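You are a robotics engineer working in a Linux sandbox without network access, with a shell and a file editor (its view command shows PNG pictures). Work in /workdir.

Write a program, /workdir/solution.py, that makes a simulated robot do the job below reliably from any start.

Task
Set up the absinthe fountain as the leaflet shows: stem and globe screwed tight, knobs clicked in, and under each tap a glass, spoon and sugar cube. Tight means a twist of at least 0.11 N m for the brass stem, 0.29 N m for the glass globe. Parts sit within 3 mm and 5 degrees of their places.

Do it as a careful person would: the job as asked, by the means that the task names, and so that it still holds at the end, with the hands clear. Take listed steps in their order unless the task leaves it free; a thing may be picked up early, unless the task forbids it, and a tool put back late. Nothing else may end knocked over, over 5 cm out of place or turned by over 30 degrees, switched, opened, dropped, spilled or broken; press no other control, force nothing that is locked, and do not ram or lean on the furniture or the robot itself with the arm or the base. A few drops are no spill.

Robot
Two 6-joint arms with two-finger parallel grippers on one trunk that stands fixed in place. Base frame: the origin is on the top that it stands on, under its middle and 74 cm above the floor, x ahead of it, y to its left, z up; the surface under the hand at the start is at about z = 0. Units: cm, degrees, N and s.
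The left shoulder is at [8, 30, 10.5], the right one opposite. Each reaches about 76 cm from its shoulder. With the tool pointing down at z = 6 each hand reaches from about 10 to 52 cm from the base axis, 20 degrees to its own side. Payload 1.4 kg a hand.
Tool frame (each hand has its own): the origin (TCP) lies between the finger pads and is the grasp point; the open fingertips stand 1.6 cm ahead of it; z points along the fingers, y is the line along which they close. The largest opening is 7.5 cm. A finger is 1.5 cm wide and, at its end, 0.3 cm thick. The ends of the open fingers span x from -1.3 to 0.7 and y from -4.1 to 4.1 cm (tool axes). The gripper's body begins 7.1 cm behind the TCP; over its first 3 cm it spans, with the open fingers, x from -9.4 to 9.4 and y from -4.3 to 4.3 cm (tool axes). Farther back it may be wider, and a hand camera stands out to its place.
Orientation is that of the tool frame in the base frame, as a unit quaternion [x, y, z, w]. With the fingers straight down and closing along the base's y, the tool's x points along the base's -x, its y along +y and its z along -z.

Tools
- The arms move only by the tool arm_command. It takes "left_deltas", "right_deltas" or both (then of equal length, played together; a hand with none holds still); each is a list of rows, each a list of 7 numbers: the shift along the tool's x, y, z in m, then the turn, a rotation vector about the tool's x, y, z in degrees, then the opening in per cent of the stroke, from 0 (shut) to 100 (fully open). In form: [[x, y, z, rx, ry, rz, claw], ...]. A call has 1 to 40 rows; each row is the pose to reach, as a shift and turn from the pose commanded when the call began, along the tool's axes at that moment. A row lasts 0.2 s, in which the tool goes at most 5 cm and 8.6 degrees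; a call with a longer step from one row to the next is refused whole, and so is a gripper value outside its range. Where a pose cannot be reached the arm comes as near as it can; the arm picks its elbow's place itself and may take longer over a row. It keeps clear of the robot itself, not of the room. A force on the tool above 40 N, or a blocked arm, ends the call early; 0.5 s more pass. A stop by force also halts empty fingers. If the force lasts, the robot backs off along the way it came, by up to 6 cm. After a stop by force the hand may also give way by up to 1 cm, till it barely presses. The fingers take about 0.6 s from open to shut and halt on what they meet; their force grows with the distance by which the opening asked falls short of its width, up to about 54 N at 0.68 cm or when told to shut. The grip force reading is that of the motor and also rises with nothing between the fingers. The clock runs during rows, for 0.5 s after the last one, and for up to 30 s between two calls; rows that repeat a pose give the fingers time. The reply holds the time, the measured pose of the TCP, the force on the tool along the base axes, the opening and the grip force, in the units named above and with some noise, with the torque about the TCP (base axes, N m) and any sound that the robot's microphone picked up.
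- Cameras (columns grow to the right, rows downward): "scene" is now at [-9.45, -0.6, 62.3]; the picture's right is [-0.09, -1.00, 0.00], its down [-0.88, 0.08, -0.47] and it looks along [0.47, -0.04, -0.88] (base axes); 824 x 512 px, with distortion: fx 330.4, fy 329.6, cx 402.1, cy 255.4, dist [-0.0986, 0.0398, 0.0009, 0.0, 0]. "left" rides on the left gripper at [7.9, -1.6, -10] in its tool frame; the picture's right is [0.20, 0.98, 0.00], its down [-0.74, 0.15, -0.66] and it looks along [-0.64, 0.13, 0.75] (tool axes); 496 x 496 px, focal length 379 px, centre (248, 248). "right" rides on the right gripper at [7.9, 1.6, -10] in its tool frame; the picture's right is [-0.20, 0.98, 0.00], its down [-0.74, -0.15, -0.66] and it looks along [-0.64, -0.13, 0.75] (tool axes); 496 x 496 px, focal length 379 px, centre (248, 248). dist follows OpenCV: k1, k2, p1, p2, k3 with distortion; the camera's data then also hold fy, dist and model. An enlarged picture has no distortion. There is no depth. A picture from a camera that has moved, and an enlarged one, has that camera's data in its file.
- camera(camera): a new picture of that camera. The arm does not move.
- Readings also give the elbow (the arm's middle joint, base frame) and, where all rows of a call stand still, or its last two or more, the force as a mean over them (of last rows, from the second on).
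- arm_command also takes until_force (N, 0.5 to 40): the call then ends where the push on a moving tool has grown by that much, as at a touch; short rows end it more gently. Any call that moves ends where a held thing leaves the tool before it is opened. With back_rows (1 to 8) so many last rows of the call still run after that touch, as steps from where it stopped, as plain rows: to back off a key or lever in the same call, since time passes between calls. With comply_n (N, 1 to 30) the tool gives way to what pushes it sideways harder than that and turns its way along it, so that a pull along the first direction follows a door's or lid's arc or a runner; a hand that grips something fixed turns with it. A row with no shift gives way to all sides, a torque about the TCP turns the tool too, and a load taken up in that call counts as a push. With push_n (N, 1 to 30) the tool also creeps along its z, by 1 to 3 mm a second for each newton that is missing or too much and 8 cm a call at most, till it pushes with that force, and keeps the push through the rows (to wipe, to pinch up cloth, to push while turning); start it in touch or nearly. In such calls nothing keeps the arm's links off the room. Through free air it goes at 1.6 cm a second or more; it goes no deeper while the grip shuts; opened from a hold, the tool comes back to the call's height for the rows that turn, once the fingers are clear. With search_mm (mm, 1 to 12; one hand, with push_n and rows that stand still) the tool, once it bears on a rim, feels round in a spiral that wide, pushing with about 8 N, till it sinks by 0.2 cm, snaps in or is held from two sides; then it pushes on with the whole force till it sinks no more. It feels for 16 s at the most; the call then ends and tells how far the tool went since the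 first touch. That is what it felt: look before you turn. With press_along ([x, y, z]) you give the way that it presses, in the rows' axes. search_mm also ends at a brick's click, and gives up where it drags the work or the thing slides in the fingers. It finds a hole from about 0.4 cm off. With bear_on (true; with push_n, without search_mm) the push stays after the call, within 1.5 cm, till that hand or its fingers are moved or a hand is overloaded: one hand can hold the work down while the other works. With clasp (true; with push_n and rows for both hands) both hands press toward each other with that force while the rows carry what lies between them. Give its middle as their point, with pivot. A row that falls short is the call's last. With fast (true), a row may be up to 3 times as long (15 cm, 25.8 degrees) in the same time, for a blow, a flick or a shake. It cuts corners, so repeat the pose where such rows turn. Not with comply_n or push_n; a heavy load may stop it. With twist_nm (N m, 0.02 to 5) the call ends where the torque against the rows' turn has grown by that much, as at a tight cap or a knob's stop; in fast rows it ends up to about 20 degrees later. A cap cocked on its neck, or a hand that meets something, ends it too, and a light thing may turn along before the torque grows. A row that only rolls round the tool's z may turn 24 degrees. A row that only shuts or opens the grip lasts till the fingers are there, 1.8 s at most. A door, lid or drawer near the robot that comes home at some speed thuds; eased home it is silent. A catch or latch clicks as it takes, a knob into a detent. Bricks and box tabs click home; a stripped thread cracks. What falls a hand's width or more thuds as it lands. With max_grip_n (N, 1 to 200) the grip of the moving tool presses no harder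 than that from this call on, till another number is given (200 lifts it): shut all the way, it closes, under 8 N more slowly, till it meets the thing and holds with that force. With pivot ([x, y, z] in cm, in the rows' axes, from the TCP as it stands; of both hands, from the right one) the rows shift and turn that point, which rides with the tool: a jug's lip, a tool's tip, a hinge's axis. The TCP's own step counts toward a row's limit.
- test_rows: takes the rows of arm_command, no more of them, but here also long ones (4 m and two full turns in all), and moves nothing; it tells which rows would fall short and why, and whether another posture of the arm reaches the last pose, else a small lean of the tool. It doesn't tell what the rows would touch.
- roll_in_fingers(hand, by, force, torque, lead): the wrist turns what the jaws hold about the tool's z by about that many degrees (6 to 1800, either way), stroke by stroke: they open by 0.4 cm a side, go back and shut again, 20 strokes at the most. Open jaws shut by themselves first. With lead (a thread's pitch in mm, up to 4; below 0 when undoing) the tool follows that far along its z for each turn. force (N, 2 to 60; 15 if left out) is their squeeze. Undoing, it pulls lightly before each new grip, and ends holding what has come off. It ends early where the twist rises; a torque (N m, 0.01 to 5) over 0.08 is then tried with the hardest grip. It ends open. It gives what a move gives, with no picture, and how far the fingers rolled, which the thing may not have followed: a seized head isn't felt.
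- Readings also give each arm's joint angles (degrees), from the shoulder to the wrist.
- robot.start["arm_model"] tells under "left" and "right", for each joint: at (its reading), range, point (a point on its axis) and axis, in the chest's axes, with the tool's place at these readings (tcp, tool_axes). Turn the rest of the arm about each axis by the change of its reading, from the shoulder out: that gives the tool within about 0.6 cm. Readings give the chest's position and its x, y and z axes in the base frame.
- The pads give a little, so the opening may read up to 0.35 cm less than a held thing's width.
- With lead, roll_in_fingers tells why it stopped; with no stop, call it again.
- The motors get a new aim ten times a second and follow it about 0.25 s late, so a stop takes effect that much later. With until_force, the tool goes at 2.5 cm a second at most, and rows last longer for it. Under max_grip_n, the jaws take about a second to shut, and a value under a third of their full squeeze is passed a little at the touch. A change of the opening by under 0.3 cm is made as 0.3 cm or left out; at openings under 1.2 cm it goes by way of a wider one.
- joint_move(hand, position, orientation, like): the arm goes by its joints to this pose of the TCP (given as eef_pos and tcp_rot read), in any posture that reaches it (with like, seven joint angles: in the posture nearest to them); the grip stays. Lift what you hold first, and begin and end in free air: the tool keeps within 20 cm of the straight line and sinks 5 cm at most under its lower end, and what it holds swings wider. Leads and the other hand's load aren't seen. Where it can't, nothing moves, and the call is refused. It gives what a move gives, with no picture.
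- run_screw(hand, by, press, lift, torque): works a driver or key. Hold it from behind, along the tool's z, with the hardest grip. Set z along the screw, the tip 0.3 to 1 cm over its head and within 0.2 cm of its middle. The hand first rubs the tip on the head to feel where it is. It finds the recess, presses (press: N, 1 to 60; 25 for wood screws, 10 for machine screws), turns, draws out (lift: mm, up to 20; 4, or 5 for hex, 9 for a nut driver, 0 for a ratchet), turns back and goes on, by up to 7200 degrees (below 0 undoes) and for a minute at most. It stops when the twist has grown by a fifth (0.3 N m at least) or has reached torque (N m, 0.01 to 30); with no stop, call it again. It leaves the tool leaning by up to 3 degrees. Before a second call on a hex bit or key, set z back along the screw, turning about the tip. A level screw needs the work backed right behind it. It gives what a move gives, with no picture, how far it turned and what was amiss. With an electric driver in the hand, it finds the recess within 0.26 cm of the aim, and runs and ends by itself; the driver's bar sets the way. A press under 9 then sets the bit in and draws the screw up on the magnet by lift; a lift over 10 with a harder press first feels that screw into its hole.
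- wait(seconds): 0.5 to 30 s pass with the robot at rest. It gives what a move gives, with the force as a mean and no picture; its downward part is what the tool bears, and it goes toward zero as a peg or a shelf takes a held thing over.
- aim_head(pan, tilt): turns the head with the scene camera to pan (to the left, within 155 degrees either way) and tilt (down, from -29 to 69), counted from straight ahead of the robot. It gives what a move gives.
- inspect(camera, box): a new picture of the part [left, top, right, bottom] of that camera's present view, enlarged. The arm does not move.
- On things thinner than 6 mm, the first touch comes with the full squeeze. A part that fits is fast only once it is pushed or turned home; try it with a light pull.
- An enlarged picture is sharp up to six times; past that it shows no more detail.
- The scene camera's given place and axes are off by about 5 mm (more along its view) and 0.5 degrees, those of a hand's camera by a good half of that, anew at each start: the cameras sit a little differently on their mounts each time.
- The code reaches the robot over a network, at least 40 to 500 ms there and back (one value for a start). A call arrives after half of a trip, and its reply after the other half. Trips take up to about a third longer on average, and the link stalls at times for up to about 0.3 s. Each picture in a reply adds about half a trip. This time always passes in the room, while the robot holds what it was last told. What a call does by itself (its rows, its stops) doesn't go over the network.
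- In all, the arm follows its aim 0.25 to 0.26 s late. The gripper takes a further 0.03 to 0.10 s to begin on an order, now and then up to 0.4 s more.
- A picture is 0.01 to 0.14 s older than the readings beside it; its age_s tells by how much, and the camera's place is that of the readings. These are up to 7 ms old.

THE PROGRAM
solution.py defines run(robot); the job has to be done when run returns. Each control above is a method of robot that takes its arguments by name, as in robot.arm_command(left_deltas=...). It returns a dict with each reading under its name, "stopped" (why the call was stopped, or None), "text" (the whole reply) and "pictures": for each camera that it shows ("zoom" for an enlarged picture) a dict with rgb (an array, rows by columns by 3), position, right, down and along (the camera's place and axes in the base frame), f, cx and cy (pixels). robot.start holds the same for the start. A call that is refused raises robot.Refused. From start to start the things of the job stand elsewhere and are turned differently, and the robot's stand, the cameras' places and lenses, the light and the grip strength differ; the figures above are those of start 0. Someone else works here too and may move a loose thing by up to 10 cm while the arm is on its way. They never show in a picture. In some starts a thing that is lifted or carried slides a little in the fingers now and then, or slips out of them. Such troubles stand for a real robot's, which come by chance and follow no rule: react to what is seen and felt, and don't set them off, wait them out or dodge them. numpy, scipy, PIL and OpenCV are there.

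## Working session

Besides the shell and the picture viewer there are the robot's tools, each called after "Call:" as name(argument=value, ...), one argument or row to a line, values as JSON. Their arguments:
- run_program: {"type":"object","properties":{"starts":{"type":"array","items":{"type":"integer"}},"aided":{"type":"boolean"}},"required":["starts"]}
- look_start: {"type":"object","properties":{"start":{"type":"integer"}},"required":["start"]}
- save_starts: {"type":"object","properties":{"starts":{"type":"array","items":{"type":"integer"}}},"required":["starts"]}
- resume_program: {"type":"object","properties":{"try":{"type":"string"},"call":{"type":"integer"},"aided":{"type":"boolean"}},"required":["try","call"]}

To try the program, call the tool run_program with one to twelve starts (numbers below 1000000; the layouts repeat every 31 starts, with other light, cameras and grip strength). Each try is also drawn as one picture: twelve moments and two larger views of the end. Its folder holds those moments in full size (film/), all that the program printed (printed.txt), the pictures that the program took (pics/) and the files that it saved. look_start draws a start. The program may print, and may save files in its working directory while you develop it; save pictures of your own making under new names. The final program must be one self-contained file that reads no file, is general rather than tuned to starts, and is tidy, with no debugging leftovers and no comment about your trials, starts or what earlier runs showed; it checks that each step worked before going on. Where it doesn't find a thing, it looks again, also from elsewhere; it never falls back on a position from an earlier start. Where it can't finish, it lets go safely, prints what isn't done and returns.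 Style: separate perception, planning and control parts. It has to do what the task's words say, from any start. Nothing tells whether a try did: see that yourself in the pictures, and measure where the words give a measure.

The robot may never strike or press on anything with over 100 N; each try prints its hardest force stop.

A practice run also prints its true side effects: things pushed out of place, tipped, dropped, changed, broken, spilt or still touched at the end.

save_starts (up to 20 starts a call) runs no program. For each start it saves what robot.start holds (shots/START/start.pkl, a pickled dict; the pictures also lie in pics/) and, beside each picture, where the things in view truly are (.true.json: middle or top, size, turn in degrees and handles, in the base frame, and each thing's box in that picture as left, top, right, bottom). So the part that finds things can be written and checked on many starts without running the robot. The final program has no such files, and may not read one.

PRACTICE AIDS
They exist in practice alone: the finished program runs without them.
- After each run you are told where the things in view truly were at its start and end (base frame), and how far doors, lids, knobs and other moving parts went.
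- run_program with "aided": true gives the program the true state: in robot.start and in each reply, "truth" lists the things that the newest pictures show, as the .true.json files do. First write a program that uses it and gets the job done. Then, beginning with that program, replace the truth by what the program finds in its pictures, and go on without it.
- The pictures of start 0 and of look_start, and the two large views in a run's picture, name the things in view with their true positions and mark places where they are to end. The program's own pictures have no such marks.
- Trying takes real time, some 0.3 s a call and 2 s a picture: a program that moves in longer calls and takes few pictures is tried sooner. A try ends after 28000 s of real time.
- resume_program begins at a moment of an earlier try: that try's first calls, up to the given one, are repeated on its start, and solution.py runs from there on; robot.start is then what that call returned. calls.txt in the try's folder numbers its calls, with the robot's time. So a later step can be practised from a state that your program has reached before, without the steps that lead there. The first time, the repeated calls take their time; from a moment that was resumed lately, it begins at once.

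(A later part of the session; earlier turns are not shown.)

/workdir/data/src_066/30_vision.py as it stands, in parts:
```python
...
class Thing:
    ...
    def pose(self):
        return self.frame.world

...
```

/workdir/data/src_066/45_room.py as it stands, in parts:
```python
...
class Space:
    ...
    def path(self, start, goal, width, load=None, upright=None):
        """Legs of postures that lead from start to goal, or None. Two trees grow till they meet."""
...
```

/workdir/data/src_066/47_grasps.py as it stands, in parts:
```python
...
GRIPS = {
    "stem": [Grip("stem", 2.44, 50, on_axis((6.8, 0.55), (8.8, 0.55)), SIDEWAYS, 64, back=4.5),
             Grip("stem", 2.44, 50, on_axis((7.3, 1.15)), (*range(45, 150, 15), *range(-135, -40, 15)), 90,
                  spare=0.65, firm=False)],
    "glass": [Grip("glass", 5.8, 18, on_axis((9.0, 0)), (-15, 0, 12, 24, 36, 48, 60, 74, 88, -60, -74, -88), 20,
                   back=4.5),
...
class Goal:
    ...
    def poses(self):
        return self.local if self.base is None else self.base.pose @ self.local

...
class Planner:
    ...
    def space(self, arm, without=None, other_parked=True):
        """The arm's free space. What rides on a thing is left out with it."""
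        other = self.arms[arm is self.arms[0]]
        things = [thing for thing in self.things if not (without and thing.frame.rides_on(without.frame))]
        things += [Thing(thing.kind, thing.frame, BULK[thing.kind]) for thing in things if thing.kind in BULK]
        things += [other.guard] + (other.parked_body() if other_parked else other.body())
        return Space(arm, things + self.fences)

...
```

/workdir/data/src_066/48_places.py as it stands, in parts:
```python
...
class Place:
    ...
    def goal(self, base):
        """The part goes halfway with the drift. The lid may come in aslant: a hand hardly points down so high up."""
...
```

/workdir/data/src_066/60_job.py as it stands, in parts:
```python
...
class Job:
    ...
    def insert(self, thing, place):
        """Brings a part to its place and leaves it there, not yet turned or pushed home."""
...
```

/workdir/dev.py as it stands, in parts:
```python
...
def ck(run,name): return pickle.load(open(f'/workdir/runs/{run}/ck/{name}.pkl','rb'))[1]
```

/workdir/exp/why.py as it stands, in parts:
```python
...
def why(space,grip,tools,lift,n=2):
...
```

```bash
cd /workdir && cat src/55_hands.py
```

```text
# ------------------------------------------------------------------------------------------------
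# Control: looking, taking, carrying and letting go
# ------------------------------------------------------------------------------------------------

FINGER_PLAY = 0.09   # both fingers together may stand this far to one side


def slip(arm, down, across, turn):
    """Covariance of the held thing's pose if it may have slid between the pads, down and across, and turned."""
    up, skew = arm.present()[2, :3], turn * (0.04 if arm.grip.flat else 0.3)
    pads = inverse(arm.held.frame.pose) @ rot_y(math.degrees(math.atan2(up[0], up[2])))
    return scatter((across, FINGER_PLAY, down, skew, turn, skew), pads)


def far_apart(postures, count):
    """Some of the postures: a middling one, then each as far from those before as can be."""
    chosen = []
    for _ in range(min(count, len(postures))):
        apart = [norm(postures - q) for q in chosen] or [-norm(postures - postures.mean(0))]
        chosen.append(postures[np.min(apart, 0).argmax()])
    return chosen


class Hands:
    """Moves things about, steered by the cameras."""

    def __init__(self, rig, planner, scout):
        self.rig, self.planner, self.scout = rig, planner, scout
        self.things, self.base = scout.things, scout.base
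        self.calibrated, self.vouched = set(), set()   # arms; things that were found again in the same place

    # Looking

    def views(self, arm, points):
        """New views of some points: the head's, enlarged round them, and the hand's."""
        rig = self.rig
        rig.face(points.mean(0))
        views = [rig.head_view(rig.head_frame(), points), rig.hand_view(arm)]
        return [view for view in views if view]

    def look(self, arm, wanted, views):
        """Fits the wanted things, and with them the hand's true pose, to the views."""
        arm.loosen()
        arm.lens.reset(spread=(0.02, 0.05))
        fit = best_fit(views, wanted, self.things)
        arm.learn()
        arm.lens.reset(arm.lens.expected)
        for frame in fit.frames:
            if any(thing.frame.rides_on(frame) for thing in wanted) and frame is not arm.frame:
                frame.reset(spread=frame.posterior + 0.002 * frame.covariance)
        return fit

    def calibrate(self, arm):
        """Finds the hand camera's place from the fingers, and the arm's errors from views of a landmark."""
        landmark, q = self.planner.landmark(arm)
        if landmark.frame.parent is None and landmark is not self.base:
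            stand(landmark, landmark.pose, 0.3, 3)
        fingers, misses = [], 0
        for posture in far_apart(q, 5):
            self.travel(arm, posture, opening=OPENING)
            arm.lens.reset(arm.lens.pose, (0.3, 0.25))
            view = self.rig.hand_view(arm)
            view.blockers = [arm.palm]
            if Fit([(view, arm.fingers())]).traces:
                fingers.append(to_twist(inverse(arm.mount) @ arm.lens.pose))
            arm.lens.reset(arm.mount @ from_twist(np.median(fingers or [np.zeros(6)], 0)))
            view.blockers += [arm.fingers()] + self.rig.other(arm).body()
            fit = self.look(arm, [landmark], [view] if landmark is self.base else self.views(arm, landmark.corners()))
            misses += not fit.traces
            if misses == 2:
                raise Lost(landmark)
        self.calibrated.add(arm)

    def look_in_hand(self, arm, guides=(), points=None):
        """Finds how the held thing sits in the fingers, among the things that guide it.

        The hand's view alone first tells whether it has slid; for the clear globe one view is too little.
        """
        thing, frame = arm.held, arm.held.frame
        if arm.width < arm.grip.width / 2:
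            raise Lost(thing)
        views = self.views(arm, thing.corners() if points is None else points)
        settling, sliding = slip(arm, 0.08, 0.04, 1.2), slip(arm, 0.3, 0.15, 5)
        frame.reset(arm.seat[0], arm.seat[1] + settling)
        if thing.kind != "globe" and (Fit([(views[-1], thing)], self.things).support(thing) < 0.55
                                      or gap(frame.pose, arm.seat[0])[0] > 0.3):
            fitted = frame.pose
            revise(views[-1:], thing, self.things, sliding)
            if frame.pose is not fitted or gap(frame.pose, arm.seat[0])[0] > 0.3:
                arm.seat = frame.pose, sliding / 2
        frame.reset(arm.seat[0], arm.seat[1] + settling)
        self.look(arm, [*guides, thing], views)
        for guide in guides:
            self.confirm(guide, views, 0.4 if guide is self.base else 0.25)
        fitted = frame.pose
        borne, seen = revise(views, thing, self.things, sliding)
        if frame.pose is not fitted or not guides:
            arm.seat = frame.pose, frame.covariance
        if borne < 0.3 and seen > 1:
            raise Setback(f"the {thing.kind} is not seen in the hand")

    def measure(self, thing):
        """Measures a thing on the table from two sides. Returns how well the hand's views bear it out."""
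        arm, postures = self.planner.vantage(thing.middle, thing)
        self.bring_out(arm)
        stand(thing, thing.pose, 2, 8)
        by_head, by_hand = [], []
        for posture in far_apart(postures[:15], 2):
            self.travel(arm, posture, opening=OPENING)
            *by_head, view = self.views(arm, thing.corners())
            self.look(arm, [thing], by_head + [view])
            by_hand.append(view.detach())
        if thing.kind == "globe":
            turn_over(by_hand + by_head, thing, self.things)
        revise(by_hand + by_head, thing, self.things, askew(thing))
        borne, seen = agreement(by_hand, thing, self.things)
        return borne if seen > 0.3 else 1

    def close_views(self, thing, guides):
        """Enlarged views of a part on the fountain from two sides, by a hand's camera."""
        arm, postures = self.planner.vantage(thing.middle, thing)
        self.bring_out(arm)
        views = []
        for posture in far_apart(postures, 2):
            self.travel(arm, posture, opening=OPENING)
            self.look(arm, guides, [self.rig.hand_view(arm)])
            views += [view.detach() for view in [self.rig.hand_view(arm, thing.corners(), 4)] if view]
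        return views

    def footing(self, pose):
        """The base as a guide, for a pose over it."""
        return [self.base] if self.base.holds(pose[:3, 3] * [1, 1, 0] + UP) else []

    def confirm(self, thing, views, least=0.4):
        """Makes sure that views which take in a thing show it where it is thought to be."""
        borne, seen = agreement(views, thing, self.things)
        if seen > 0.25 and borne < least:
            raise Lost(thing)

    # Moving

    def travel(self, arm, goal, level=False, opening=None, pace=1.0):
        """Goes to a posture by a clear way; `level` keeps the held thing upright where it can."""
        load = upright = None
        widths = np.linspace(arm.width, arm.width if opening is None else opening, 3)
        if arm.held:
            load = apply(arm.held.frame.pose, arm.held.shape.skin)
            upright = arm.held.frame.pose[:3, 2] if level else None
        search = functools.partial(self.planner.space(arm, arm.held, False).path, arm.q, goal, widths, load)
        legs = search(upright) or (search() if level else None)
        if legs is None:
            arm.snags.append(goal)
            raise Setback(f"the {arm.name} arm has no clear way")
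        self.rig.follow(arm, legs, pace, 3, opening)

    def park(self, arm):
        if norm(arm.q - PARKED) > 8:
            self.travel(arm, PARKED)

    def bring_out(self, arm):
        """Makes an arm ready to work."""
        self.park(self.rig.other(arm))
        if arm not in self.calibrated:
            self.calibrate(arm)

    def rise(self, arm, height):
        """Lifts the hand straight up by this much, or as far as that leads into the clear."""
        q = arm.solve(shift(0, 0, np.arange(0, height + 0.1, 0.5)) @ arm.present())
        load = arm.held and apply(arm.held.frame.pose, arm.held.shape.skin)
        gaps = self.planner.space(arm, arm.held, False).clearance(q, arm.width, load)
        free = np.append(gaps >= min(gaps[0] - 0.3, 1), False).argmin()
        if free > 1 and arm.room(q[1]) > 0:
            self.rig.follow(arm, [q[:free]], 0.3)

    def reach(self, thing, hold, guides=()):
        """Brings the open fingers round a thing."""
        arm, grip, grasp = hold
        self.travel(arm, arm.solve(thing.pose @ grasp @ shift(0, 0, -grip.back)), opening=grip.opening)
        arm.grip = grip
        views = self.views(arm, thing.corners())
        if guides:
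            self.look(arm, [*guides, thing], views)
            self.confirm(self.base, views)
            self.confirm(thing, views, 0.3)
        else:
            stand(thing, thing.pose, 0.4, 5)
            if self.look(arm, [thing], views).support(thing) < 0.5 and thing not in self.vouched:
                raise Lost(thing)
            self.vouched.discard(thing)
        self.rig.glide(arm, thing.pose @ grasp @ shift(0, 0, -grip.back / 2))
        arm.engaged = True
        self.rig.glide(arm, thing.pose @ grasp, 0.25, 0.1)
        if grip.press:
            self.rig.glide(arm, thing.pose @ grasp @ shift(0, 0, grip.press), 0.15)

    def shut_on(self, thing, hold):
        arm, grip, _ = hold
        self.rig.grip(arm, 0, grip.force)
        if not -0.6 < arm.width - grip.width < 0.42:
            raise Lost(thing)

    def take(self, thing, hold, lift=LIFT + 0.4, guides=()):
        """Takes a thing and lifts it."""
        arm = hold.arm
        self.reach(thing, hold, guides)
        self.shut_on(thing, hold)
        arm.held, arm.source = thing, thing.pose
        skew = 0 if hold.grip.flat else 1
        miss = to_twist(inverse(arm.present()) @ thing.pose @ hold.grasp) * [1, 0, 1, skew, 1, skew]
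        thing.frame.parent = arm.frame
        thing.frame.reset(from_twist(miss) @ inverse(hold.grasp))
        arm.seat = thing.frame.pose, slip(arm, 0.13, 0.13, 1.5 if thing.kind == "globe" else 3)
        self.rig.glide(arm, shift(0, 0, lift) @ arm.present(), within=0.4)
        self.look_in_hand(arm)

    def carry(self, arm, goal):
        """Carries the held thing to above the handiest of a goal's poses, and returns that one."""
        thing = arm.held
        grasp = inverse(thing.frame.pose)
        costs = self.planner.goal_costs(self.planner.space(arm, thing), arm.grip, goal, grasp[None], True)[0]
        if np.isinf(costs).all():
            raise Setback(f"the {thing.kind} cannot be put in place as it is held")
        goal = goal.only(costs.argmin())
        level = thing.kind in ("glass", "globe") and lean(thing.pose) < 20
        self.travel(arm, arm.solve(shift(0, 0, goal.lift) @ goal.pose @ grasp), level, pace=0.7)
        return goal

    def line_up(self, arm, goal, height, guides, within=0.08):
        """Brings the held thing to this height straight above its goal, as the cameras show it."""
        thing = arm.held
        for attempt in range(8):
            points = np.vstack([thing.corners(), apply(goal.pose, thing.shape.corners)])
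            self.look_in_hand(arm, guides, points)
            aim = shift(0, 0, height) @ goal.pose
            miss = norm((thing.position - aim[:3, 3]) * [1, 1, 0.3])
            if miss < within * (1 + attempt / 5) and gap(thing.pose, aim)[1] < 1.2 + attempt / 8:
                return
            self.rig.glide(arm, aim @ inverse(thing.frame.pose), 0.25, 0.06)
        raise Setback(f"the {thing.kind} could not be lined up")

    def lower(self, arm, goal, height):
        self.rig.glide(arm, shift(0, 0, height) @ goal.pose @ inverse(arm.held.frame.pose), 0.15, 0.08)

    def height_over(self, arm, goal):
        return arm.held.position[2] - goal.pose[2, 3]

    def feel_in(self, arm, goal, rim, enough):
        """Lowers the held thing into a close fit, circling under a light push wherever it catches."""
        seat = goal.pose @ inverse(arm.held.frame.pose)
        self.rig.glide(arm, shift(0, 0, rim - 0.15) @ seat, 0.15)
        angles, radius, lead = np.linspace(0, 4 * np.pi, 17)[1:], 0.1, 0
        while radius < 0.6:
            before = self.height_over(arm, goal)
            if before < enough:
                return self.rig.relax(arm)
            radii = radius * np.minimum(np.minimum(angles, angles[-1] - angles) / 2, 1)
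            heights = np.maximum(before - lead * angles / angles[-1], 0)
            postures = arm.solve(shift(radii * np.cos(angles), radii * np.sin(angles), heights) @ seat)
            self.rig.rows(arm, arm.pressing(postures, arm.held.position, 2), touching=True)
            sunk = before - self.height_over(arm, goal)
            radius, lead = (0.06, min(2 * sunk, 0.6)) if sunk > 0.07 else (radius + 0.12, 0)
            if sunk > 0.07 and before - sunk < rim - 0.25:
                seat = shift(0, 0, sunk - before) @ arm.present()
        raise Setback(f"the {arm.held.kind} did not go in")

    def pin_in(self, arm, goal, guides):
        """Lowers a knob's pin into its socket.

        A camera judges depth least well, so where the pin lands on the rim it is tried nearer and farther.
        """
        for offset in (0, -0.22, 0.22, -0.4, 0.4):
            goal.base.frame.reset(spread=FREEDOM["crossarm"])
            self.line_up(arm, goal, 1.7, guides, 0.05)
            sight = unit((arm.held.position - arm.lens.world[:3, 3]) * [1, 1, 0])
            aim = Goal(shift(*offset * sight) @ goal.pose)
            for height in (1.7, 1.2, 0.7, 0.2)[offset == 0:]:
                self.lower(arm, aim, height)
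            if self.height_over(arm, goal) < 0.45:
                return
            self.rig.glide(arm, shift(0, 0, 1.3) @ arm.present(), 0.25, 0.15)
        raise Setback("the knob did not go in")

    def let_go(self, arm, pose=None):
        """Opens the fingers and draws the hand back. What it held is taken to rest at `pose`."""
        if arm.held:
            stand(arm.held, arm.held.pose if pose is None else pose, 0.25, 4)
        opening = min(OPENING, max(arm.grip.opening, arm.width + 0.8 * (arm.opening == 0)))
        self.rig.rows(arm, [self.rig.aim(arm)] * 3, np.linspace(arm.width, opening, 4)[1:])
        arm.held = None
        q = arm.solve(arm.present() @ shift(0, 0, -np.linspace(0, arm.grip.back + 0.3, 10)))
        self.rig.follow(arm, [q[:max(2, np.append(arm.room(q) > -1, False).argmin())]], 0.3)
        arm.engaged = False

    def abandon(self, arm):
        """Lowers the held thing onto whatever is under it, and lets go."""
        q = arm.solve(shift(0, 0, -np.arange(0, 40, 0.3)) @ arm.present())
        load = apply(arm.held.frame.pose, arm.held.shape.skin)
        free = np.append(self.planner.space(arm, arm.held, False).clearance(q, arm.width, load) > 0.1, False).argmin()
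        if free > 1:
            self.rig.follow(arm, [q[:free]], 0.3)
        self.let_go(arm)

    def set_down(self, arm, goal, guides=(), height=0.03):
        """Lowers the held thing onto its goal and lets go."""
        self.line_up(arm, goal, 0.7, guides, 0.08 if guides else 0.4)
        self.lower(arm, goal, height)
        self.let_go(arm, goal.pose)

    def bring(self, thing, goal):
        """Carries a thing to above its goal, setting it down and taking it anew where that is needed."""
        for _ in range(12):
            arm = next((arm for arm in self.rig.arms if arm.held is thing), None)
            if arm is None:
                self.scout.keep_watch()
            route = self.planner.route(thing, goal) or self.planner.imagine(caution=-1).route(thing, goal)
            if route is None:
                break
            if arm:
                where = self.carry(arm, route.first_stop)
                if route.first_stop is goal:
                    return arm, where
                self.set_down(arm, where, self.footing(where.pose))
                arm.mishaps.append(arm.q)
            else:
                ready = route.hold.arm in self.calibrated
                self.bring_out(route.hold.arm)
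                if ready:
                    self.take(thing, route.hold, guides=self.footing(thing.pose))
        raise Setback(f"no way was found to bring the {thing.kind} to its place")

    def hold_on(self, things):
        """The handiest hold on one of some things that stay about where they are, its arm made ready."""
        options = [(*self.planner.hold(thing, GRIPS[thing.kind][0]), thing) for thing in things]
        _, hold, thing = min(options, key=lambda option: option[0])
        if hold is None:
            raise Setback(f"the {thing.kind} cannot be reached")
        self.bring_out(hold.arm)
        return thing, hold

    def swing(self, crossarm, knobs, guides):
        """Takes the crossarm by a knob and swings it in line with the base."""
        knob, hold = self.hold_on(knobs)
        arm, base = hold.arm, self.base
        crossarm.frame.reset(spread=FREEDOM["crossarm"])
        self.reach(knob, hold, guides)
        self.rig.grip(arm, 0, 15)
        for _ in range(5):
            crossarm.frame.reset(spread=scatter((0.02, 0.02, 0.02, 0.1, 0.1, 1)))
            self.look(arm, guides, self.views(arm, crossarm.corners()))
            back = rot_z(-heading(crossarm.frame.pose[:3, 0]))
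            if gap(back, np.eye(4))[1] < 0.4:
                break
            self.rig.glide(arm, base.pose @ back @ inverse(base.pose) @ arm.present(), 0.15, 0.05)
            crossarm.frame.reset(back @ crossarm.frame.pose, FREEDOM["crossarm"])
        self.let_go(arm)
        return arm

    def click(self, knob, guides):
        """Pushes a knob home, harder and harder till it snaps."""
        hold = self.planner.push(knob)
        if hold is None:
            raise Setback("the knob cannot be pushed")
        rig, arm, hover = self.rig, hold.arm, HOVER * (hold.grip is PUSH)
        self.bring_out(arm)
        self.reach(knob, hold, guides)
        touch = shift(0, 0, -hover) @ knob.pose @ hold.grasp
        if hover:
            rig.glide(arm, touch, 0.15)
        else:
            self.shut_on(knob, hold)
        q, snaps = arm.solve(touch), rig.snaps
        for force in range(8, 37, 4):
            if rig.snaps == snaps:
                rig.ease(arm, arm.pressing(q, knob.position, force))
        rig.ease(arm, q)
        if hover:
            rig.glide(arm, shift(0, 0, 2 * hover) @ touch, 0.15)
        self.let_go(arm)
        return arm

    def screw(self, thing, torque, guides):
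        """Turns a part down its thread stroke by stroke, till it holds against this torque."""
        hold, span = self.planner.stroke(thing)
        if hold is None:
            raise Setback(f"the {thing.kind} cannot be turned")
        rig, arm = self.rig, hold.arm
        self.bring_out(arm)
        self.reach(thing, hold, guides)
        stroke = arm.solve(thing.pose @ rot_z(-np.linspace(0, span, span // 5 + 1)) @ hold.grasp)
        seated = False
        for _ in range(5 * 360 // span):
            self.shut_on(thing, hold)
            if not seated:
                seated = rig.rows(arm, list(stroke[1:]), touching=True, twist_nm=0.08)["stopped"]
            elif self.tighten(thing, hold, span, torque):
                self.let_go(arm)
                return arm
            else:
                seated = False
            back = stroke[norm(stroke - arm.q).argmin()::-1]
            rig.grip(arm, hold.grip.opening)
            rig.rows(arm, [*back, back[-1], back[-1]], touching=True)
        raise Setback(f"the {thing.kind} did not come tight")

    def tighten(self, thing, hold, span, torque):
        """Twists a gripped part harder and harder, without pushing it aside, till the wrist reads this torque."""
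        arm, _, grasp = hold
        axis, readings = apply(thing.pose, grasp[2, 3] * UP), [0]
        for twist in np.arange(0.3, 3.5, 0.1):
            angle = -heading((inverse(thing.pose) @ arm.present() @ inverse(grasp))[:3, 0])
            q = arm.solve(thing.pose @ rot_z(-angle) @ grasp)
            if angle > span or min(readings[-2:]) >= torque:
                break
            readings.append(self.rig.ease(arm, arm.pressing(q, axis, 5, twist))[arm.name + "_torque"][2])
        self.rig.ease(arm, arm.pressing(q, axis, 0, 0.2))
        return min(readings[-2:]) >= torque
```

```bash
cd /workdir && cat src/60_job.py
```

```text
# ------------------------------------------------------------------------------------------------
# The job
# ------------------------------------------------------------------------------------------------

PATIENCE = 16   # setbacks at one place before giving up; half as many once its part is in it
STAGINGS = 4    # rounds of moving parts to where they can be reached


class Job:
    """Follows the leaflet, checks each step, and goes back to whatever is not right."""

    def __init__(self, robot):
        self.rig = Rig(robot)
        self.scout = Scout(self.rig)
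        self.base, self.things = self.scout.base, self.scout.things
        self.planner = Planner(self.rig.arms, self.things, self.rig.head_pose[:3, 3])
        self.hands = Hands(self.rig, self.planner, self.scout)
        self.places, self.last_seen = leaflet_places(), {}
        self.stagings, self.snaps_before = STAGINGS, {}

    def run(self):
        """A part that is in its place but cannot be put quite right does not hold up the later steps."""
        setbacks, misfits = collections.Counter(), collections.Counter()
        while True:
            place = next((place for place in self.places
                          if not place.done and not (place.thing and misfits[place] >= PATIENCE / 2)), None)
            if setbacks[place] >= PATIENCE:
                break
            try:
                self.find_all(place)
                if place:
                    self.fill(place)
                elif self.finish():
                    break
            except Setback as setback:
                print(f"Setback: {setback}")
                setbacks[place] += 1
                misfits[place] += bool(place and place.thing)
                self.recover(setback, setbacks[place] % 2 == 0)
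        self.wind_up()

    # Finding

    def find_all(self, place):
        """Makes sure that the parts are known, at least those for this place."""
        if self.base not in self.things:
            self.scout.find_base()
            for sight in self.scout.survey():
                self.scout.gather(sight, LEAST)
            self.last_seen = dict.fromkeys(self.scout.missing(), self.base.position)
            if not self.last_seen:
                self.planner.mark_out()
        self.follow_base()
        if any(arm.held for arm in self.rig.arms):
            return
        if self.last_seen or (place and place.kind in self.scout.missing()):
            self.look_again()
        if place and not place.thing and not self.loose(place.kind):
            raise Setback(f"no {place.kind} was found")

    def clear_view(self):
        for arm in self.rig.arms:
            self.hands.rise(arm, 8 * (norm(arm.q - PARKED) > 8))
            self.hands.park(arm)

    def follow_base(self):
        """Finds the base again if it is lost."""
        if "base" in self.last_seen:
            if not self.scout.follow_base(14):
                self.clear_view()
                if not self.scout.follow_base(30):
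                    raise Setback("the base was not found")
            del self.last_seen["base"]

    def look_again(self):
        """Looks for missing parts near where they were, and then farther afield.

        A tall one may stand close by a hand, so the hands are first taken away.
        """
        scout, places = self.scout, self.last_seen
        tall = any(kind in TALL for kind in scout.missing())
        if not tall:
            self.search_near(places)
        if scout.missing():
            self.clear_view()
            self.planner.fences += [STANDING] * tall
            self.search_near(places)
            self.search_afield(list(places.values()))
        self.planner.mark_out()
        self.last_seen = {}
        scout.fruitless = scout.fruitless + 1 if scout.missing() else 0
        if scout.fruitless:
            scout.phantoms.clear()
        self.hands.vouched = {thing for kind, spot in places.items() for thing in scout.all(kind)
                              if norm(thing.middle - spot) < 0.8}

    def search_near(self, places):
        for kind, spot in places.items():
            if kind in self.scout.missing():
                self.rig.face(spot)
                self.search(self.scout.head_sight(self.rig.pan), around(spot, 15))

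    def search_afield(self, spots):
        """Looks all round with the head, then from above with the hands, beginning at some spots."""
        scout, hands = self.scout, self.hands
        for sight in scout.survey() if scout.missing() else ():
            self.search(sight, REACH)
        spots = [spot * [1, 1, 0] for spot in spots]
        spots += list(scout.blind_spots(spots[0] if spots else self.base.position)[:14])
        for spot in itertools.takewhile(lambda _: scout.missing(), spots):
            arm, postures = self.planner.vantage(spot)
            for posture in far_apart(postures, scout.fruitless % 4 + 1)[-1:]:
                hands.bring_out(arm)
                hands.travel(arm, posture, opening=OPENING)
                self.search(scout.hand_sight(arm), around(spot, 22))

    def search(self, sight, area):
        """Takes in the missing parts that a sight shows, lying any way, if a close look bears them out."""
        scout, known = self.scout, list(self.things)
        scout.gather(sight, scout.missing(), area, True)
        for thing in [thing for thing in self.things if thing not in known and thing.kind in PARTS]:
            if self.hands.measure(thing) < 0.4 - 0.05 * scout.fruitless:
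                scout.strike_off(thing)

    def loose(self, kind):
        return [thing for thing in self.scout.all(kind) if all(place.thing is not thing for place in self.places)]

    def guides(self, place):
        """What the cameras go by near a place: the base, the stem and what the part rests on."""
        near = dict.fromkeys([self.places[0], place.under])
        return [self.base] + [other.thing for other in near if other and other is not place and other.thing]

    # The steps

    def fill(self, place):
        """Does what is still to do at a place, or at a like one that is better done first."""
        arm = None
        if place.thing is None:
            free = [other for other in self.places if other.kind == place.kind and other.thing is None]
            held = [arm.held for arm in self.rig.arms if arm.held]
            if held and held[0].kind != place.kind:
                return self.put_aside(held[0])
            if self.stagings and not held:
                self.stage()
            _, thing, place, *_ = rehearse(self.planner, self.base, held or self.loose(place.kind), free)
            self.snaps_before[place] = self.rig.snaps
            arm = self.insert(thing, place)
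        elif place.kind not in (*SCREWED, "knob"):
            arm = self.adjust(place)
        if place.kind in SCREWED:
            arm = self.hands.screw(place.thing, SCREWED[place.kind], self.guides(place))
            place.seat(place.thing, self.base)
        elif place.kind == "knob":
            if self.rig.snaps == self.snaps_before[place]:
                arm = self.hands.click(place.thing, self.guides(place))
            if self.rig.snaps == self.snaps_before[place]:
                raise Setback("the knob has not clicked")
            place.seat(place.thing, self.base)
        place.done = True
        for each in self.rig.arms:
            each.snags, each.mishaps = [], []
        self.review(arm)
        if place.done and FREEDOM[place.kind] is ON_LEVEL:   # the head measures these best, with the arm away
            self.hands.park(arm)
            self.review()
        if not place.done:
            raise Setback(f"the {place.kind} is not quite in its place")

    def stage(self):
        """Moves the parts that would be out of reach when their turn comes."""
        while self.stagings:
            self.stagings -= 1
            free = [place for place in self.places if place.thing is None]
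            things = [thing for kind in PARTS for thing in self.loose(kind)]
            moves = 0
            for thing, spots in hemmed_in(self.planner, self.base, things, free):
                if self.planner.route(thing, spots):
                    self.hands.set_down(*self.hands.bring(thing, spots))
                    moves += 1
            self.stagings *= moves > 0

    def insert(self, thing, place):
        """Brings a part to its place and leaves it there, not yet turned or pushed home."""
        hands, guides = self.hands, self.guides(place)
        arm, goal = hands.bring(thing, place.goal(self.base))
        if place.kind in SCREWED:
            hands.line_up(arm, goal, 1.15, guides)
            hands.feel_in(arm, goal, 0.75, 0.25)
        elif place.kind == "crossarm":
            hands.line_up(arm, goal, 4.5, guides)
            hands.lower(arm, goal, 3.3)
            hands.feel_in(arm, goal, 3.0, 0.15)
        elif place.kind == "knob":
            hands.pin_in(arm, goal, guides)
        else:
            hands.line_up(arm, goal, 1.1 if place.kind == "lid" else 0.7, guides)
            hands.lower(arm, goal, 0.03 if place.kind == "glass" else 0.1)
        try:
            hands.let_go(arm)
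        finally:
            if not arm.held:
                place.seat(thing, self.base, 0.15 * (place.kind in (*SCREWED, "knob")))
        return arm

    def adjust(self, place):
        """Puts right a part that is nearly in its place. Swinging the crossarm may loosen the globe."""
        hands, thing, guides = self.hands, place.thing, self.guides(place)
        knobs = [other.thing for other in self.places if other.kind == "knob" and other.done]
        if place.kind == "crossarm" and knobs:
            for other in self.places:
                other.done &= other.kind != "globe"
            return hands.swing(thing, knobs, guides + [thing])
        hold, goal = hands.hold_on([thing])[1], place.goal(self.base)
        goal = goal.only(np.argmin([gap(thing.pose, pose)[1] for pose in goal.poses]))
        try:
            hands.take(thing, hold, 0.6, guides)
            hands.set_down(hold.arm, goal, guides, 0.1)
        finally:
            if hold.arm.held:
                place.thing = None
            elif thing.frame.parent is None:
                place.seat(thing, self.base)
        return hold.arm

    def put_aside(self, thing):
        stops = self.planner.stops(thing, Goal(thing.pose))[0][:100]
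        self.hands.set_down(*self.hands.bring(thing, Goal(stops[:, None] @ TURNS[thing.kind])))

    # Checking

    def review(self, arm=None):
        """Measures the base and the parts on it anew, and notes which are not in their places."""
        rig, base = self.rig, self.base
        filled = [place for place in self.places if place.thing]
        parts = [place.thing for place in filled]
        rig.face(base.position)
        frame = rig.head_frame()
        views = [rig.head_view(frame, np.vstack([thing.corners() for thing in [base] + parts]))]
        views += [rig.hand_view(arm)] if arm else []
        if Trace(views[0], base, self.things).visible > 0.45:
            stand(base, base.pose, 0.3, 2)
        for place in filled:
            place.thing.frame.reset(spread=scatter(FREEDOM[place.kind]) / 6)
        self.hands.look(arm or rig.arms[0], [base] + parts, views)
        self.scout.fix_base()
        self.hands.confirm(base, views)
        doubtful = []
        for place in filled:
            frame = place.thing.frame
            before = frame.pose, frame.covariance
            borne, seen = revise(views, place.thing, self.things, scatter(FREEDOM[place.kind]))
            if (borne < 0.35 and seen > 0.6) or not place.is_right(base, self.places):
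                doubtful.append(place)
                frame.reset(*before)
        for place in doubtful:
            self.examine(place)

    def examine(self, place):
        """Settles by a close look whether a part is in its place."""
        thing, spread = place.thing, scatter(FREEDOM[place.kind])
        others = [self.base] + [other.thing for other in self.places if other.thing and other is not place]
        views = self.hands.close_views(thing, others)
        thing.frame.reset(spread=spread / 3)
        Fit([(view, part) for part in others + [thing] for view in views], self.things)
        borne, seen = revise(views, thing, self.things, spread)
        if borne < 0.3 and seen > 0.6:
            self.forget(thing)
        place.done = place.done and place.is_right(self.base, self.places)

    def finish(self):
        """Whether a last look, with the hands out of the way, finds nothing new to put right."""
        done = [place for place in self.places if place.done]
        for arm in self.rig.arms:
            self.hands.park(arm)
        self.review()
        return all(place.done for place in done)

    # Setbacks

    def recover(self, setback, afresh):
        """Gets the hands clear after a setback, forgets what is not where it was, and looks for harm done.

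        To begin afresh, what is held is put down.
        """
        hands, lost = self.hands, setback.thing if isinstance(setback, Lost) else None
        doubtful = [place for place in self.places if lost and place.thing is lost]
        jolted = self.scout.fruitless or any(arm.snags or arm.held for arm in self.rig.arms)
        try:
            for arm in self.rig.arms:
                arm.mishaps.append(arm.q)
                if arm.held and (arm.held is lost or arm.width < arm.grip.width / 2):
                    lost, arm.held = arm.held, None
                    doubtful = [place for place in self.places if place.thing is None and place.kind == lost.kind
                                and norm(self.base.pose @ place.pose[:, 3] - lost.pose[:, 3]) < 1.5]
                    for place in doubtful:
                        place.seat(lost, self.base)
            if lost in self.things and not doubtful:
                self.forget(lost)
            for arm in self.rig.arms:
                self.rig.relax(arm)
                if arm.engaged and not arm.held:
                    hands.let_go(arm)
                elif arm.held or (arm.snags and norm(arm.q - PARKED) > 8):
                    hands.rise(arm, 3)
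            self.follow_base()
            for arm in self.rig.arms:
                if arm.held:
                    hands.look_in_hand(arm)
                    if afresh or doubtful:
                        self.put_aside(arm.held)
            for place in doubtful:
                self.examine(place)
            if jolted and self.base in self.things and not any(arm.held for arm in self.rig.arms):
                self.review()
        except Setback as further:
            print(f"Setback: {further}")

    def forget(self, thing):
        self.stagings = STAGINGS
        self.last_seen[thing.kind] = thing.middle
        if thing is not self.base:
            self.scout.strike_off(thing)
        for place in self.places:
            if place.thing is thing:
                place.thing, place.done = None, False

    def wind_up(self):
        """Lets go safely, takes the hands away and says what is not done."""
        for arm in self.rig.arms:
            with contextlib.suppress(Setback):
                if arm.held:
                    self.put_aside(arm.held)
            with contextlib.suppress(Setback):
                if arm.held:
                    self.hands.abandon(arm)
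                elif arm.engaged:
                    self.hands.let_go(arm)
            with contextlib.suppress(Setback):
                self.hands.park(arm)
        undone = [place.kind for place in self.places if not place.done]
        print("Not done: " + ", ".join(undone) if undone else "The fountain is set up.")


def run(robot):
    job = Job(robot)
    job.rig.park_both()
    job.run()
```

```bash
cd /workdir && cat src/45_room.py; cat > exp/s2.py <<'E'
from dev import *
sys.path.insert(0,'exp')
from why import why
J=ck('066_start106','0470')
P=J.planner
for t in P.things: print(t.kind,t.position,'yaw',np.degrees(np.arctan2(t.pose[1,0],t.pose[0,0])).round())
for p in J.places:
    if p.kind=='crossarm':
        th=[t for t in P.things if t.kind=='crossarm'][0]
        g=p.goal(J.base)
        for arm in P.arms:
            for grip in GRIPS['crossarm']:
                print('goal'); why(P.space(arm,th),grip,g.poses@grip.poses[:,0][:,None],g.lift,6)
                print('pick'); why(P.space(arm,th),grip,th.pose@grip.poses,2)
E
./py exp/s2.py
```

```text
# ------------------------------------------------------------------------------------------------
# Planning: clearance and paths
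# ------------------------------------------------------------------------------------------------

TRAVEL_GAP = 1.5     # kept from everything on the way
FAR = 4.0            # clearances are not told apart beyond this
EFFORT = np.array([0.5, 0.5, 0.4, 0.25, 0.2, 0.12])   # cm that a degree of each joint may move the hand
POLE = Thing("pole", Frame(), Shape().solid(rod((0, 0, 0), (0, 0, 3), 6))
             .solid(np.vstack([rod((0, 0, 0), (0, 0, 30), 3.5), rod((-9, 0, 55), (-9, 0, 70), 9)])))


def fence(x, y):
    return Thing("fence", Frame(), Shape().solid(box_corners(x, y, (-10, 200))))


def flank(y):
    """Room for whatever may stand on the table between these limits: low things in front, a leaflet behind."""
    profile = (14, -10), (14, 10.5), (23, 14), (66, 28), (200, 28), (200, -10)
    return Thing("fence", Frame(), Shape().solid([(x, side, z) for x, z in profile for side in y]))


REACH = np.array([(-3, -105), (71, 105)])        # two corners of the area in which the arms work
UNSEEN = flank((-200, 200))                      # where things may stand that are not found yet
TALL = ("glass", "globe")                        # parts that an arm could knock over
STANDING = Thing("fence", Frame(), Shape().solid(box_corners((14, 200), (-200, 200), (-10, 11.5))))   # room for them


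def link_balls():
    rows = []
    for link, a, b, radius in LINKS:
        count = int(norm(np.subtract(b, a)) / radius) + 2
        rows.append((link, np.linspace(a, b, count), np.full(count, radius)))
    return rows


LINK_BALLS = link_balls()


def distances(things, points, radii, floor=0):
    """The least distance from each row of balls to the things and the table."""
    least = np.minimum((points[..., 2] - radii).min(-1) - floor, FAR)
    low, high = (points - radii[:, None]).min(1) - FAR, (points + radii[:, None]).max(1) + FAR
    for thing in things:
        corners = thing.corners()
        rows = np.flatnonzero(((low < corners.max(0)) & (high > corners.min(0))).all(1))
        if len(rows):
            local = apply(inverse(thing.pose), points[rows])
            outside = np.maximum(np.maximum(thing.shape.bounds[0] - local, local - thing.shape.bounds[1]), 0)
            boxed = norm(outside) - radii
            row, ball = np.nonzero(boxed < least[rows, None].clip(0.01))
            found = thing.shape.distance(local[row, ball]) - radii[ball]
            np.minimum.at(least, rows[row], np.where(outside[row, ball].any(1),
                                                     np.maximum(found, boxed[row, ball]), found))
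    return least


class Space:
    """The free space of one arm among things that stand still."""

    def __init__(self, arm, things):
        self.arm, self.things = arm, list(things) + [POLE]
        self.least_room = min(arm.room(arm.q) - 0.5, 0)

    def clearance(self, q, width, load=None):
        """For each posture, the least distance of the arm, at one or more openings, and of a load from anything."""
        q = np.atleast_2d(q)
        result = np.full(len(q), -9.0)
        good = self.arm.room(q) > self.least_room
        if not good.any():
            return result
        frames = self.arm.links(q[good])
        balls = [finger_balls(each) for each in np.unique(np.round(width, 1))] + [hand_balls(self.arm.side)]
        balls = np.vstack(balls + ([] if load is None else [np.column_stack([load, np.zeros(len(load))])]))
        hand, radii = apply(frames[-1], balls[:, :3]), balls[:, 3]
        links = [apply(frames[link], centres) for link, centres, _ in LINK_BALLS]
        limbs = np.concatenate([links[0][:, 2:]] + links[1:], 1)
        limb_radii = np.concatenate([r for _, _, r in LINK_BALLS])[2:]
        from_shoulder = apply(inverse(frames[1]), hand)
        from_shoulder[..., 2] -= from_shoulder[..., 2].clip(0, UPPER_ARM[2])
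        result[good] = np.min([distances(self.things + [self.arm.pedestal, self.arm.guard], hand, radii),
                               distances(self.things, limbs, limb_radii) - 0.5,
                               (norm(from_shoulder) - radii).min(1) - LINKS[0][3]], 0)
        for snag in self.arm.snags:
            result = np.minimum(result, norm((q - snag) * EFFORT) / 2 - 0.3)
        return result

    def shades(self, q, point, eye):
        """In which postures the arm hides a point from an eye."""
        frames, hand = self.arm.links(q), hand_balls(self.arm.side)
        centres = [apply(frames[-1], hand[:, :3])] + [apply(frames[link], c) for link, c, _ in LINK_BALLS]
        radii = np.concatenate([hand[:, 3]] + [r for _, _, r in LINK_BALLS])
        return (norm(np.cross(np.concatenate(centres, 1) - point, unit(eye - point))) < radii + 0.5).any(1)

    def blinds(self, tools):
        """At which poses of the tool something stands between the hand's camera and its fingertips."""
        sight = np.linspace(self.arm.mount[:3, 3], 0, 12)[1:-2]
        return distances(self.things, apply(tools, sight), np.zeros(len(sight))) < 0.6

    def levelled(self, q, upright):
        """Postures near q in which a way given in the tool frame points straight up."""
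        if upright is None:
            return q
        T = self.arm.tool(q)
        way = T[:, :3, :3] @ upright
        turn = unit(np.cross(way, UP)) * np.arccos(way[:, 2:].clip(-1, 1))
        T[:, :3, :3] = Rotation.from_rotvec(turn).as_matrix() @ T[:, :3, :3]
        return self.arm.solve(T)

    def leg(self, a, b, upright):
        """Postures from a to b, close enough together for a check."""
        share = np.linspace(0, 1, int(np.abs(b - a) @ EFFORT) + 3)[:, None]
        q = a + share * (b - a)
        level = self.levelled(q, upright)
        return level + (1 - share) * (a - level[0]) + share * (b - level[-1])

    def path(self, start, goal, width, load=None, upright=None):
        """Legs of postures that lead from start to goal, or None. Two trees grow till they meet."""
        random, ends = np.random.default_rng(0), np.array([start, goal])
        end_gaps, end_points = self.clearance(ends, width, load).clip(-1), self.arm.tool(ends)[:, :3, 3]

        def stretch(a, b):
            """The free beginning of the leg from a to b, and whether that is all of it."""
            q = self.leg(a, b, upright)
            away = norm(self.arm.tool(q)[:, None, :3, 3] - end_points)
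            needed = np.minimum((end_gaps - 0.15 + 0.25 * away).min(1), TRAVEL_GAP)
            free = (self.clearance(q[1:], width, load) >= needed[1:]) & (np.abs(np.diff(q, axis=0)).max(1) < 20)
            return (q, True) if free.all() else (q[:free.argmin() + 1], False)

        def nearest(tree, q):
            return tree[norm((np.array([branch[-1] for branch in tree]) - q) * EFFORT).argmin()]

        if stretch(start, goal)[1]:
            return [self.leg(start, goal, upright)]
        trees, routes = ([[start]], [[goal]]), []
        for turn in range(900):
            if len(routes) >= (4 if turn < 150 else 1):
                break
            tree, other = trees[turn % 2], trees[1 - turn % 2]
            targets = start + (random.random((12, 1)) * 1.6 - 0.3).clip(0, 1) * (goal - start)
            targets += random.normal(size=(12, 6)) * random.random((12, 1)) * [35, 25, 25, 35, 30, 30]
            targets[:, 1] -= 25 * random.random(12)
            targets = self.levelled(targets.clip(LOWER + 4, UPPER - 4), upright)
            target = targets[(self.clearance(targets, width, load) > TRAVEL_GAP + 1).argmax()]
            branch = nearest(tree, target)
            q, whole = stretch(branch[-1], target)
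            if not whole and (len(q) < 5 or not stretch(branch[-1], target := q[len(q) * 2 // 3])[1]):
                continue
            tree.append(branch + [target])
            for facing in (other[0], nearest(other, target)):
                if stretch(target, facing[-1])[1]:
                    routes.append((tree[-1] + facing[::-1])[::-1 if turn % 2 else 1])
                    break
        for route in routes:
            for i in range(len(route)):
                j = next((j for j in range(len(route) - 1, i + 1, -1) if stretch(route[i], route[j])[1]), i + 1)
                del route[i + 1:j]
        best = min(routes, key=lambda r: (norm(np.diff(r, axis=0) * EFFORT) + 6).sum(), default=None)
        return best and [self.leg(a, b, upright) for a, b in zip(best, best[1:])]
base [18.65 26.65  0.  ] yaw 88.0
leaflet [54.79 24.29  0.01] yaw -2.0
dish [39.48 27.34 -0.  ] yaw 106.0
block [40.73 -1.62  0.  ] yaw -0.0
globe [25.07 59.79  0.  ] yaw 12.0
glass [18.94 36.46  2.12] yaw 88.0
glass [18.36 16.9   2.11] yaw 88.0
stem [18.68 26.66  4.03] yaw 88.0
crossarm [ 40.55 -21.27   0.02] yaw 78.0
lid [55.93 51.83 -0.  ] yaw -9.0
spoon [18.97 36.53 12.2 ] yaw 88.0
spoon [18.36 16.9  12.18] yaw 88.0
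cube [18.43 16.85 12.37] yaw 88.0
cube [18.93 36.5  12.38] yaw 87.0
knob [10.03  3.75  0.89] yaw 173.0
knob [31.84 29.03  0.89] yaw 44.0
rest [45.16 14.15  0.01] yaw 88.0
goal
     left (73, 1) room 7.3 [-9. -9. -9. -9. -9.] [-11. -58. 123.  72.   4.   5.] own -9.00 []
pick
     left (71, 1) room 27.0 [1.73 1.88 2.46 2.33 1.84] [-56.  52.  59.  26.   1.   1.] own 1.73 []
     left (72, 1) room 24.1 [1.6  1.67 2.8  2.35 1.65] [-58.  53.  56.  29. -11. -12.] own 1.73 []
goal
     right ik only: room -3.8 (34, 1) [array([78., 36., 55., 39.,  4.,  3.]), array([78., 46., 24., 59.,  4.,  3.]), array([79., 30., 60., 40.,  4.,  4.])]
pick
     right (37, 0) room 20.0 [1.94 3.5  3.5  3.5  2.94] [ 16.  21.  99.  60. -10. -92.] own 1.94 []
     right (38, 0) room 9.7 [1.94 3.5  3.5  3.5  2.94] [  16.   21.   99.   63.   -9. -107.] own 1.94 []
```

```bash
cd /workdir && cat src/40_arm.py; W=170 ./lg.sh 066_start106 0 60 | cut -c1-170 | head -50
```

```text
# ------------------------------------------------------------------------------------------------
# Planning: the arms
# ------------------------------------------------------------------------------------------------

LOWER = np.array([-140, -88, 28, -88, -88, -118.0])
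UPPER = np.array([140, 118, 175, 88, 88, 118.0])
RAISED = np.array([0, -10, 80, 40, 0, 0.0])
PARKED = np.array([0, -24, 76, -14, 0, 0.0])
UPPER_ARM, FOREARM, WRIST = np.array([0, 0, 26.4]), np.array([-6, 0, 24.5]), np.array([0, 0, 7.4])
TOOL = np.array([4.4, 0, 16.63])

# How far an arm's readings may be off: the place and lean of its foot, then its six joints.
ARM_SPREAD = np.array([1.1, 0.7, 0.4, 0.5, 0.7, 0.3, 0.6, 0.6, 0.8, 2.6, 1.9, 2.6])
STIFFNESS = np.array([80, 80, 80, 10, 10, 10.0])   # of the joints, in N m a radian
WEIGHTS = {"stem": 1.7, "glass": 1.1, "crossarm": 1.6, "globe": 2.6}   # in N; the other parts are light
ARM_PLAY = np.diag(np.square([0.08] * 3 + [math.radians(0.25)] * 3))


def link_frames(foot, q):
    """The frames of the six links and of the tool, for any number of postures."""
    q = np.moveaxis(np.asarray(q, float), -1, 0)
    joints = [rot_z(q[0]), shift(2, 0, 0) @ rot_y(q[1]), shift(*UPPER_ARM) @ rot_y(q[2]),
              shift(*FOREARM) @ rot_y(q[3]), shift(*WRIST) @ rot_x(q[4]), rot_z(q[5]), shift(*TOOL)]
    return list(itertools.accumulate(joints, np.matmul, initial=foot))[1:]


def joint_angles(T):
    """The postures that put the tool at poses given from the arm's foot, or as near as the arm gets."""
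    wrist = T[..., :3, 3] - T[..., :3, :3] @ TOOL
    swing = np.degrees(np.arctan2(wrist[..., 1], wrist[..., 0]))
    M = rot_z(-swing) @ T
    pitch = (np.arctan2(M[..., 0, 2], M[..., 2, 2]) + 1) % (2 * np.pi) - 1
    ahead, high = norm(wrist[..., :2]) - 2 - WRIST[2] * np.sin(pitch), wrist[..., 2] - WRIST[2] * np.cos(pitch)
    a, b = norm(UPPER_ARM), norm(FOREARM)
    bend = np.arccos(np.clip((ahead ** 2 + high ** 2 - a * a - b * b) / (2 * a * b), -1, 1))
    shoulder = np.arctan2(ahead, high) - np.arctan2(b * np.sin(bend), a + b * np.cos(bend))
    elbow = bend + math.atan2(-FOREARM[0], FOREARM[2])
    rest = [shoulder, elbow, pitch - shoulder - elbow, -np.arcsin(np.clip(M[..., 1, 2], -1, 1)),
            np.arctan2(M[..., 1, 0], M[..., 1, 1])]
    return np.stack([swing] + [np.degrees(angle) for angle in rest], -1)


def joint_room(q):
    return np.minimum(q - LOWER, UPPER - q).min(-1)


class Arm:
    """One arm: its readings, and what the cameras have shown about where it truly is."""

    def __init__(self, name, side):
        self.name, self.side = name, side
        self.foot = shift(6, 30 * side, 10.5)
        self.error, self.doubt = np.zeros(len(ARM_SPREAD)), np.diag(ARM_SPREAD ** 2)
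        self.slack = np.eye(4)
        self.frame = Frame()
        self.lens = Frame(parent=self.frame)
        self.q = self.reading = self.width = self.aim = None
        self.held = self.grip = self.source = None   # what it holds, how, and where that was taken from
        self.seat = None                             # the held thing's pose in the hand, and its covariance
        self.opening, self.engaged = OPENING, False
        self.snags, self.mishaps = [], []            # postures in which it met something, or anything went wrong
        self.palm = Thing("palm", self.frame, PALM)
        self.pedestal = Thing("pedestal", Frame(self.foot), PEDESTAL)
        self.guard = Thing("guard", Frame(self.foot), GUARD)
        self.lens_mount = Thing("lens mount", self.frame, lens_mount_shape(side))
        self.link_shapes = [Shape().solid(rod(a - 0.7 * r * unit(np.subtract(b, a)),
                                              b + 0.7 * r * unit(np.subtract(b, a)), r))
                            for _, a, b, r in LINKS]

    def read(self, reply):
        self.reading = pose_of(Rotation.from_quat(reply[self.name + "_tcp_rot"]).as_matrix(),
                               reply[self.name + "_eef_pos"])
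        self.width = reply[self.name + "_width"]
        self._update()

    def _update(self):
        self.q = self._posture(self.error)
        self.frame.reset(self.present())

    def _foot_as_read(self, error):
        return self.foot @ from_twist(np.concatenate([error[:3], np.radians(error[3:6])]))

    def _posture(self, error):
        """The true posture behind the present reading, if that has these errors."""
        return joint_angles(inverse(self._foot_as_read(error)) @ self.reading @ self.slack) - error[6:]

    def as_read(self, q):
        """What the tool's pose reads as when the arm truly stands in a posture."""
        return link_frames(self._foot_as_read(self.error), q + self.error[6:])[-1] @ inverse(self.slack)

    def links(self, q):
        return link_frames(self.foot, q)

    def tool(self, q):
        return self.links(q)[-1]

    def present(self):
        return self.tool(self.q)

    def solve(self, T):
        return joint_angles(inverse(self.foot) @ T)

    def room(self, q):
        """Degrees left to a joint's limit, truly and as read, or till the wrist is over the arm's foot."""
        pitches = np.radians(np.cumsum(q[..., 1:4], -1))
        links = np.array([UPPER_ARM, FOREARM, WRIST])
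        out = 2 + np.sin(pitches) @ links[:, 2] + np.cos(pitches) @ links[:, 0]
        return np.min([joint_room(q), joint_room(self.solve(self.as_read(q))) + 0.5, 2 * (out - 8.5)], 0)

    def _screws(self, q, point):
        """How each joint (rows) shifts a point of the tool, in m, and turns the tool."""
        frames = self.links(q)
        axes = np.stack([frame[..., :3, k] for frame, k in zip(frames, (2, 1, 1, 1, 0, 2))], -2)
        levers = point[..., None, :] - np.stack([frame[..., :3, 3] for frame in frames[:6]], -2)
        return np.concatenate([np.cross(axes, levers / 100), axes], -1)

    def pressing(self, q, point, down, twist=0):
        """What to command so that the soft joints, held at q, press down on a point and twist clockwise."""
        return q - np.degrees(self._screws(q, point) @ [0, 0, down, 0, 0, twist] / STIFFNESS)

    def bearing(self, q):
        """What to command so that the soft joints stand at q under the weight of what the hand holds."""
        if not self.held:
            return q
        middle = apply(self.held.frame.pose, self.held.shape.bounds.mean(0))
        return self.pressing(q, (self.tool(q) @ [*middle, 1])[..., :3], -WEIGHTS.get(self.held.kind, 0))

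    def _sensitivity(self):
        """How the tool's true pose changes with each of the errors."""
        reading, columns = self.as_read(self.q), []
        for nudge in 0.01 * np.eye(len(self.error)):
            error = self.error + nudge
            changed = link_frames(self._foot_as_read(error), self.q + error[6:])[-1] @ inverse(self.slack)
            columns.append(to_twist(inverse(changed) @ reading) / 0.01)
        return np.column_stack(columns)

    def loosen(self):
        """Frees the tool's frame for a fit, as far as it is in doubt."""
        self.slack = np.eye(4)
        self._update()
        J = self._sensitivity()
        self.frame.reset(spread=J @ self.doubt @ J.T + ARM_PLAY)

    def learn(self):
        """Takes what a fit made of the tool's frame into the arm's model; the slack takes the rest."""
        frame = self.frame
        gain = self.doubt @ self._sensitivity().T @ np.linalg.inv(frame.covariance)
        self.error = self.error + gain @ to_twist(inverse(frame.expected) @ frame.pose)
        self.doubt = self.doubt - gain @ (frame.covariance - frame.posterior) @ gain.T
        self.doubt = self.doubt + np.diag((0.02 * ARM_SPREAD) ** 2)
        self.slack = inverse(self.reading) @ self.as_read(self.solve(frame.pose))
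        self._update()

    def fingers(self):
        return Thing("fingers", self.frame, fingers_shape(round(self.width, 1)))

    def _body(self, q, frame):
        frames = self.links(q)
        links = [Thing("link", Frame(frames[link[0]]), shape) for link, shape in zip(LINKS, self.link_shapes)]
        hand = [Thing(part.kind, frame, part.shape) for part in (self.palm, self.lens_mount, self.fingers())]
        return hand + links + [self.pedestal]

    def body(self):
        """The arm as it stands now, as things."""
        return self._body(self.q, self.frame)

    def parked_body(self):
        return self._body(PARKED, Frame(self.tool(PARKED)))
[4] == PLACE stem cpu 1
[10]    fit 0.6s base 0.79 mv 1.08,1.2;
[24]    fit 0.2s rest 0.62 mv 0.25,0.1;
[36] park left
[36] calibrate right
[38]    fit 0.1s fingers 0.87 mv 0.00,0.0;
[38]    fit 0.3s base 0.80 mv 0.00,0.0; tool [-0.4  -0.17  0.38  0.8   0.19 -2.74]
[40]    fit 0.1s fingers 0.76 mv 0.00,0.0;
[40]    fit 0.1s base 0.82 mv 0.00,0.0; tool [-0.32  0.13  0.06 -0.07 -0.   -0.24]
[42]    fit 0.1s fingers 0.88 mv 0.00,0.0;
[42]    fit 0.1s base 0.00 mv 0.00,0.0; tool [ 0.  0.  0. -0. -0. -0.]
[44]    fit 0.1s fingers 0.87 mv 0.00,0.0;
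[44]    fit 0.1s base 0.00 mv 0.00,0.0; tool [ 0.  0.  0. -0. -0. -0.]
[44]   ^ at fill>insert>bring>bring_out>calibrate
[44] SETBACK the base is not where it was
[46]    fit 0.5s base 0.77 mv 0.70,2.3;
[46] == PLACE stem cpu 93
[50] park left
[50] calibrate right
[52]    fit 0.1s fingers 0.76 mv 0.00,0.0;
[52]    fit 0.1s base 0.79 mv 0.00,0.0; tool [ 0.05  0.01  0.14 -0.24  0.17 -0.13]
[54]    fit 0.1s fingers 0.88 mv 0.00,0.0;
[54]    fit 0.1s base 0.80 mv 0.00,0.0; tool [-0.18 -0.25  0.16  0.54  0.04 -0.01]
[56]    fit 0.1s fingers 0.70 mv 0.00,0.0;
[56]    fit 0.1s base 0.81 mv 0.00,0.1; tool [-0.16  0.13  0.05 -0.08  0.01 -0.13]
[58]    fit 0.1s fingers 0.88 mv 0.00,0.0;
[58]    fit 0.1s base 0.76 mv 0.00,0.0; tool [ 0.01 -0.11 -0.12  0.03 -0.02 -0.08]
[60]    fit 0.1s fingers 0.87 mv 0.00,0.0;
[60]    fit 0.1s base 0.77 mv 0.00,0.0; tool [-0.06  0.07  0.15 -0.05  0.08  0.31]
```

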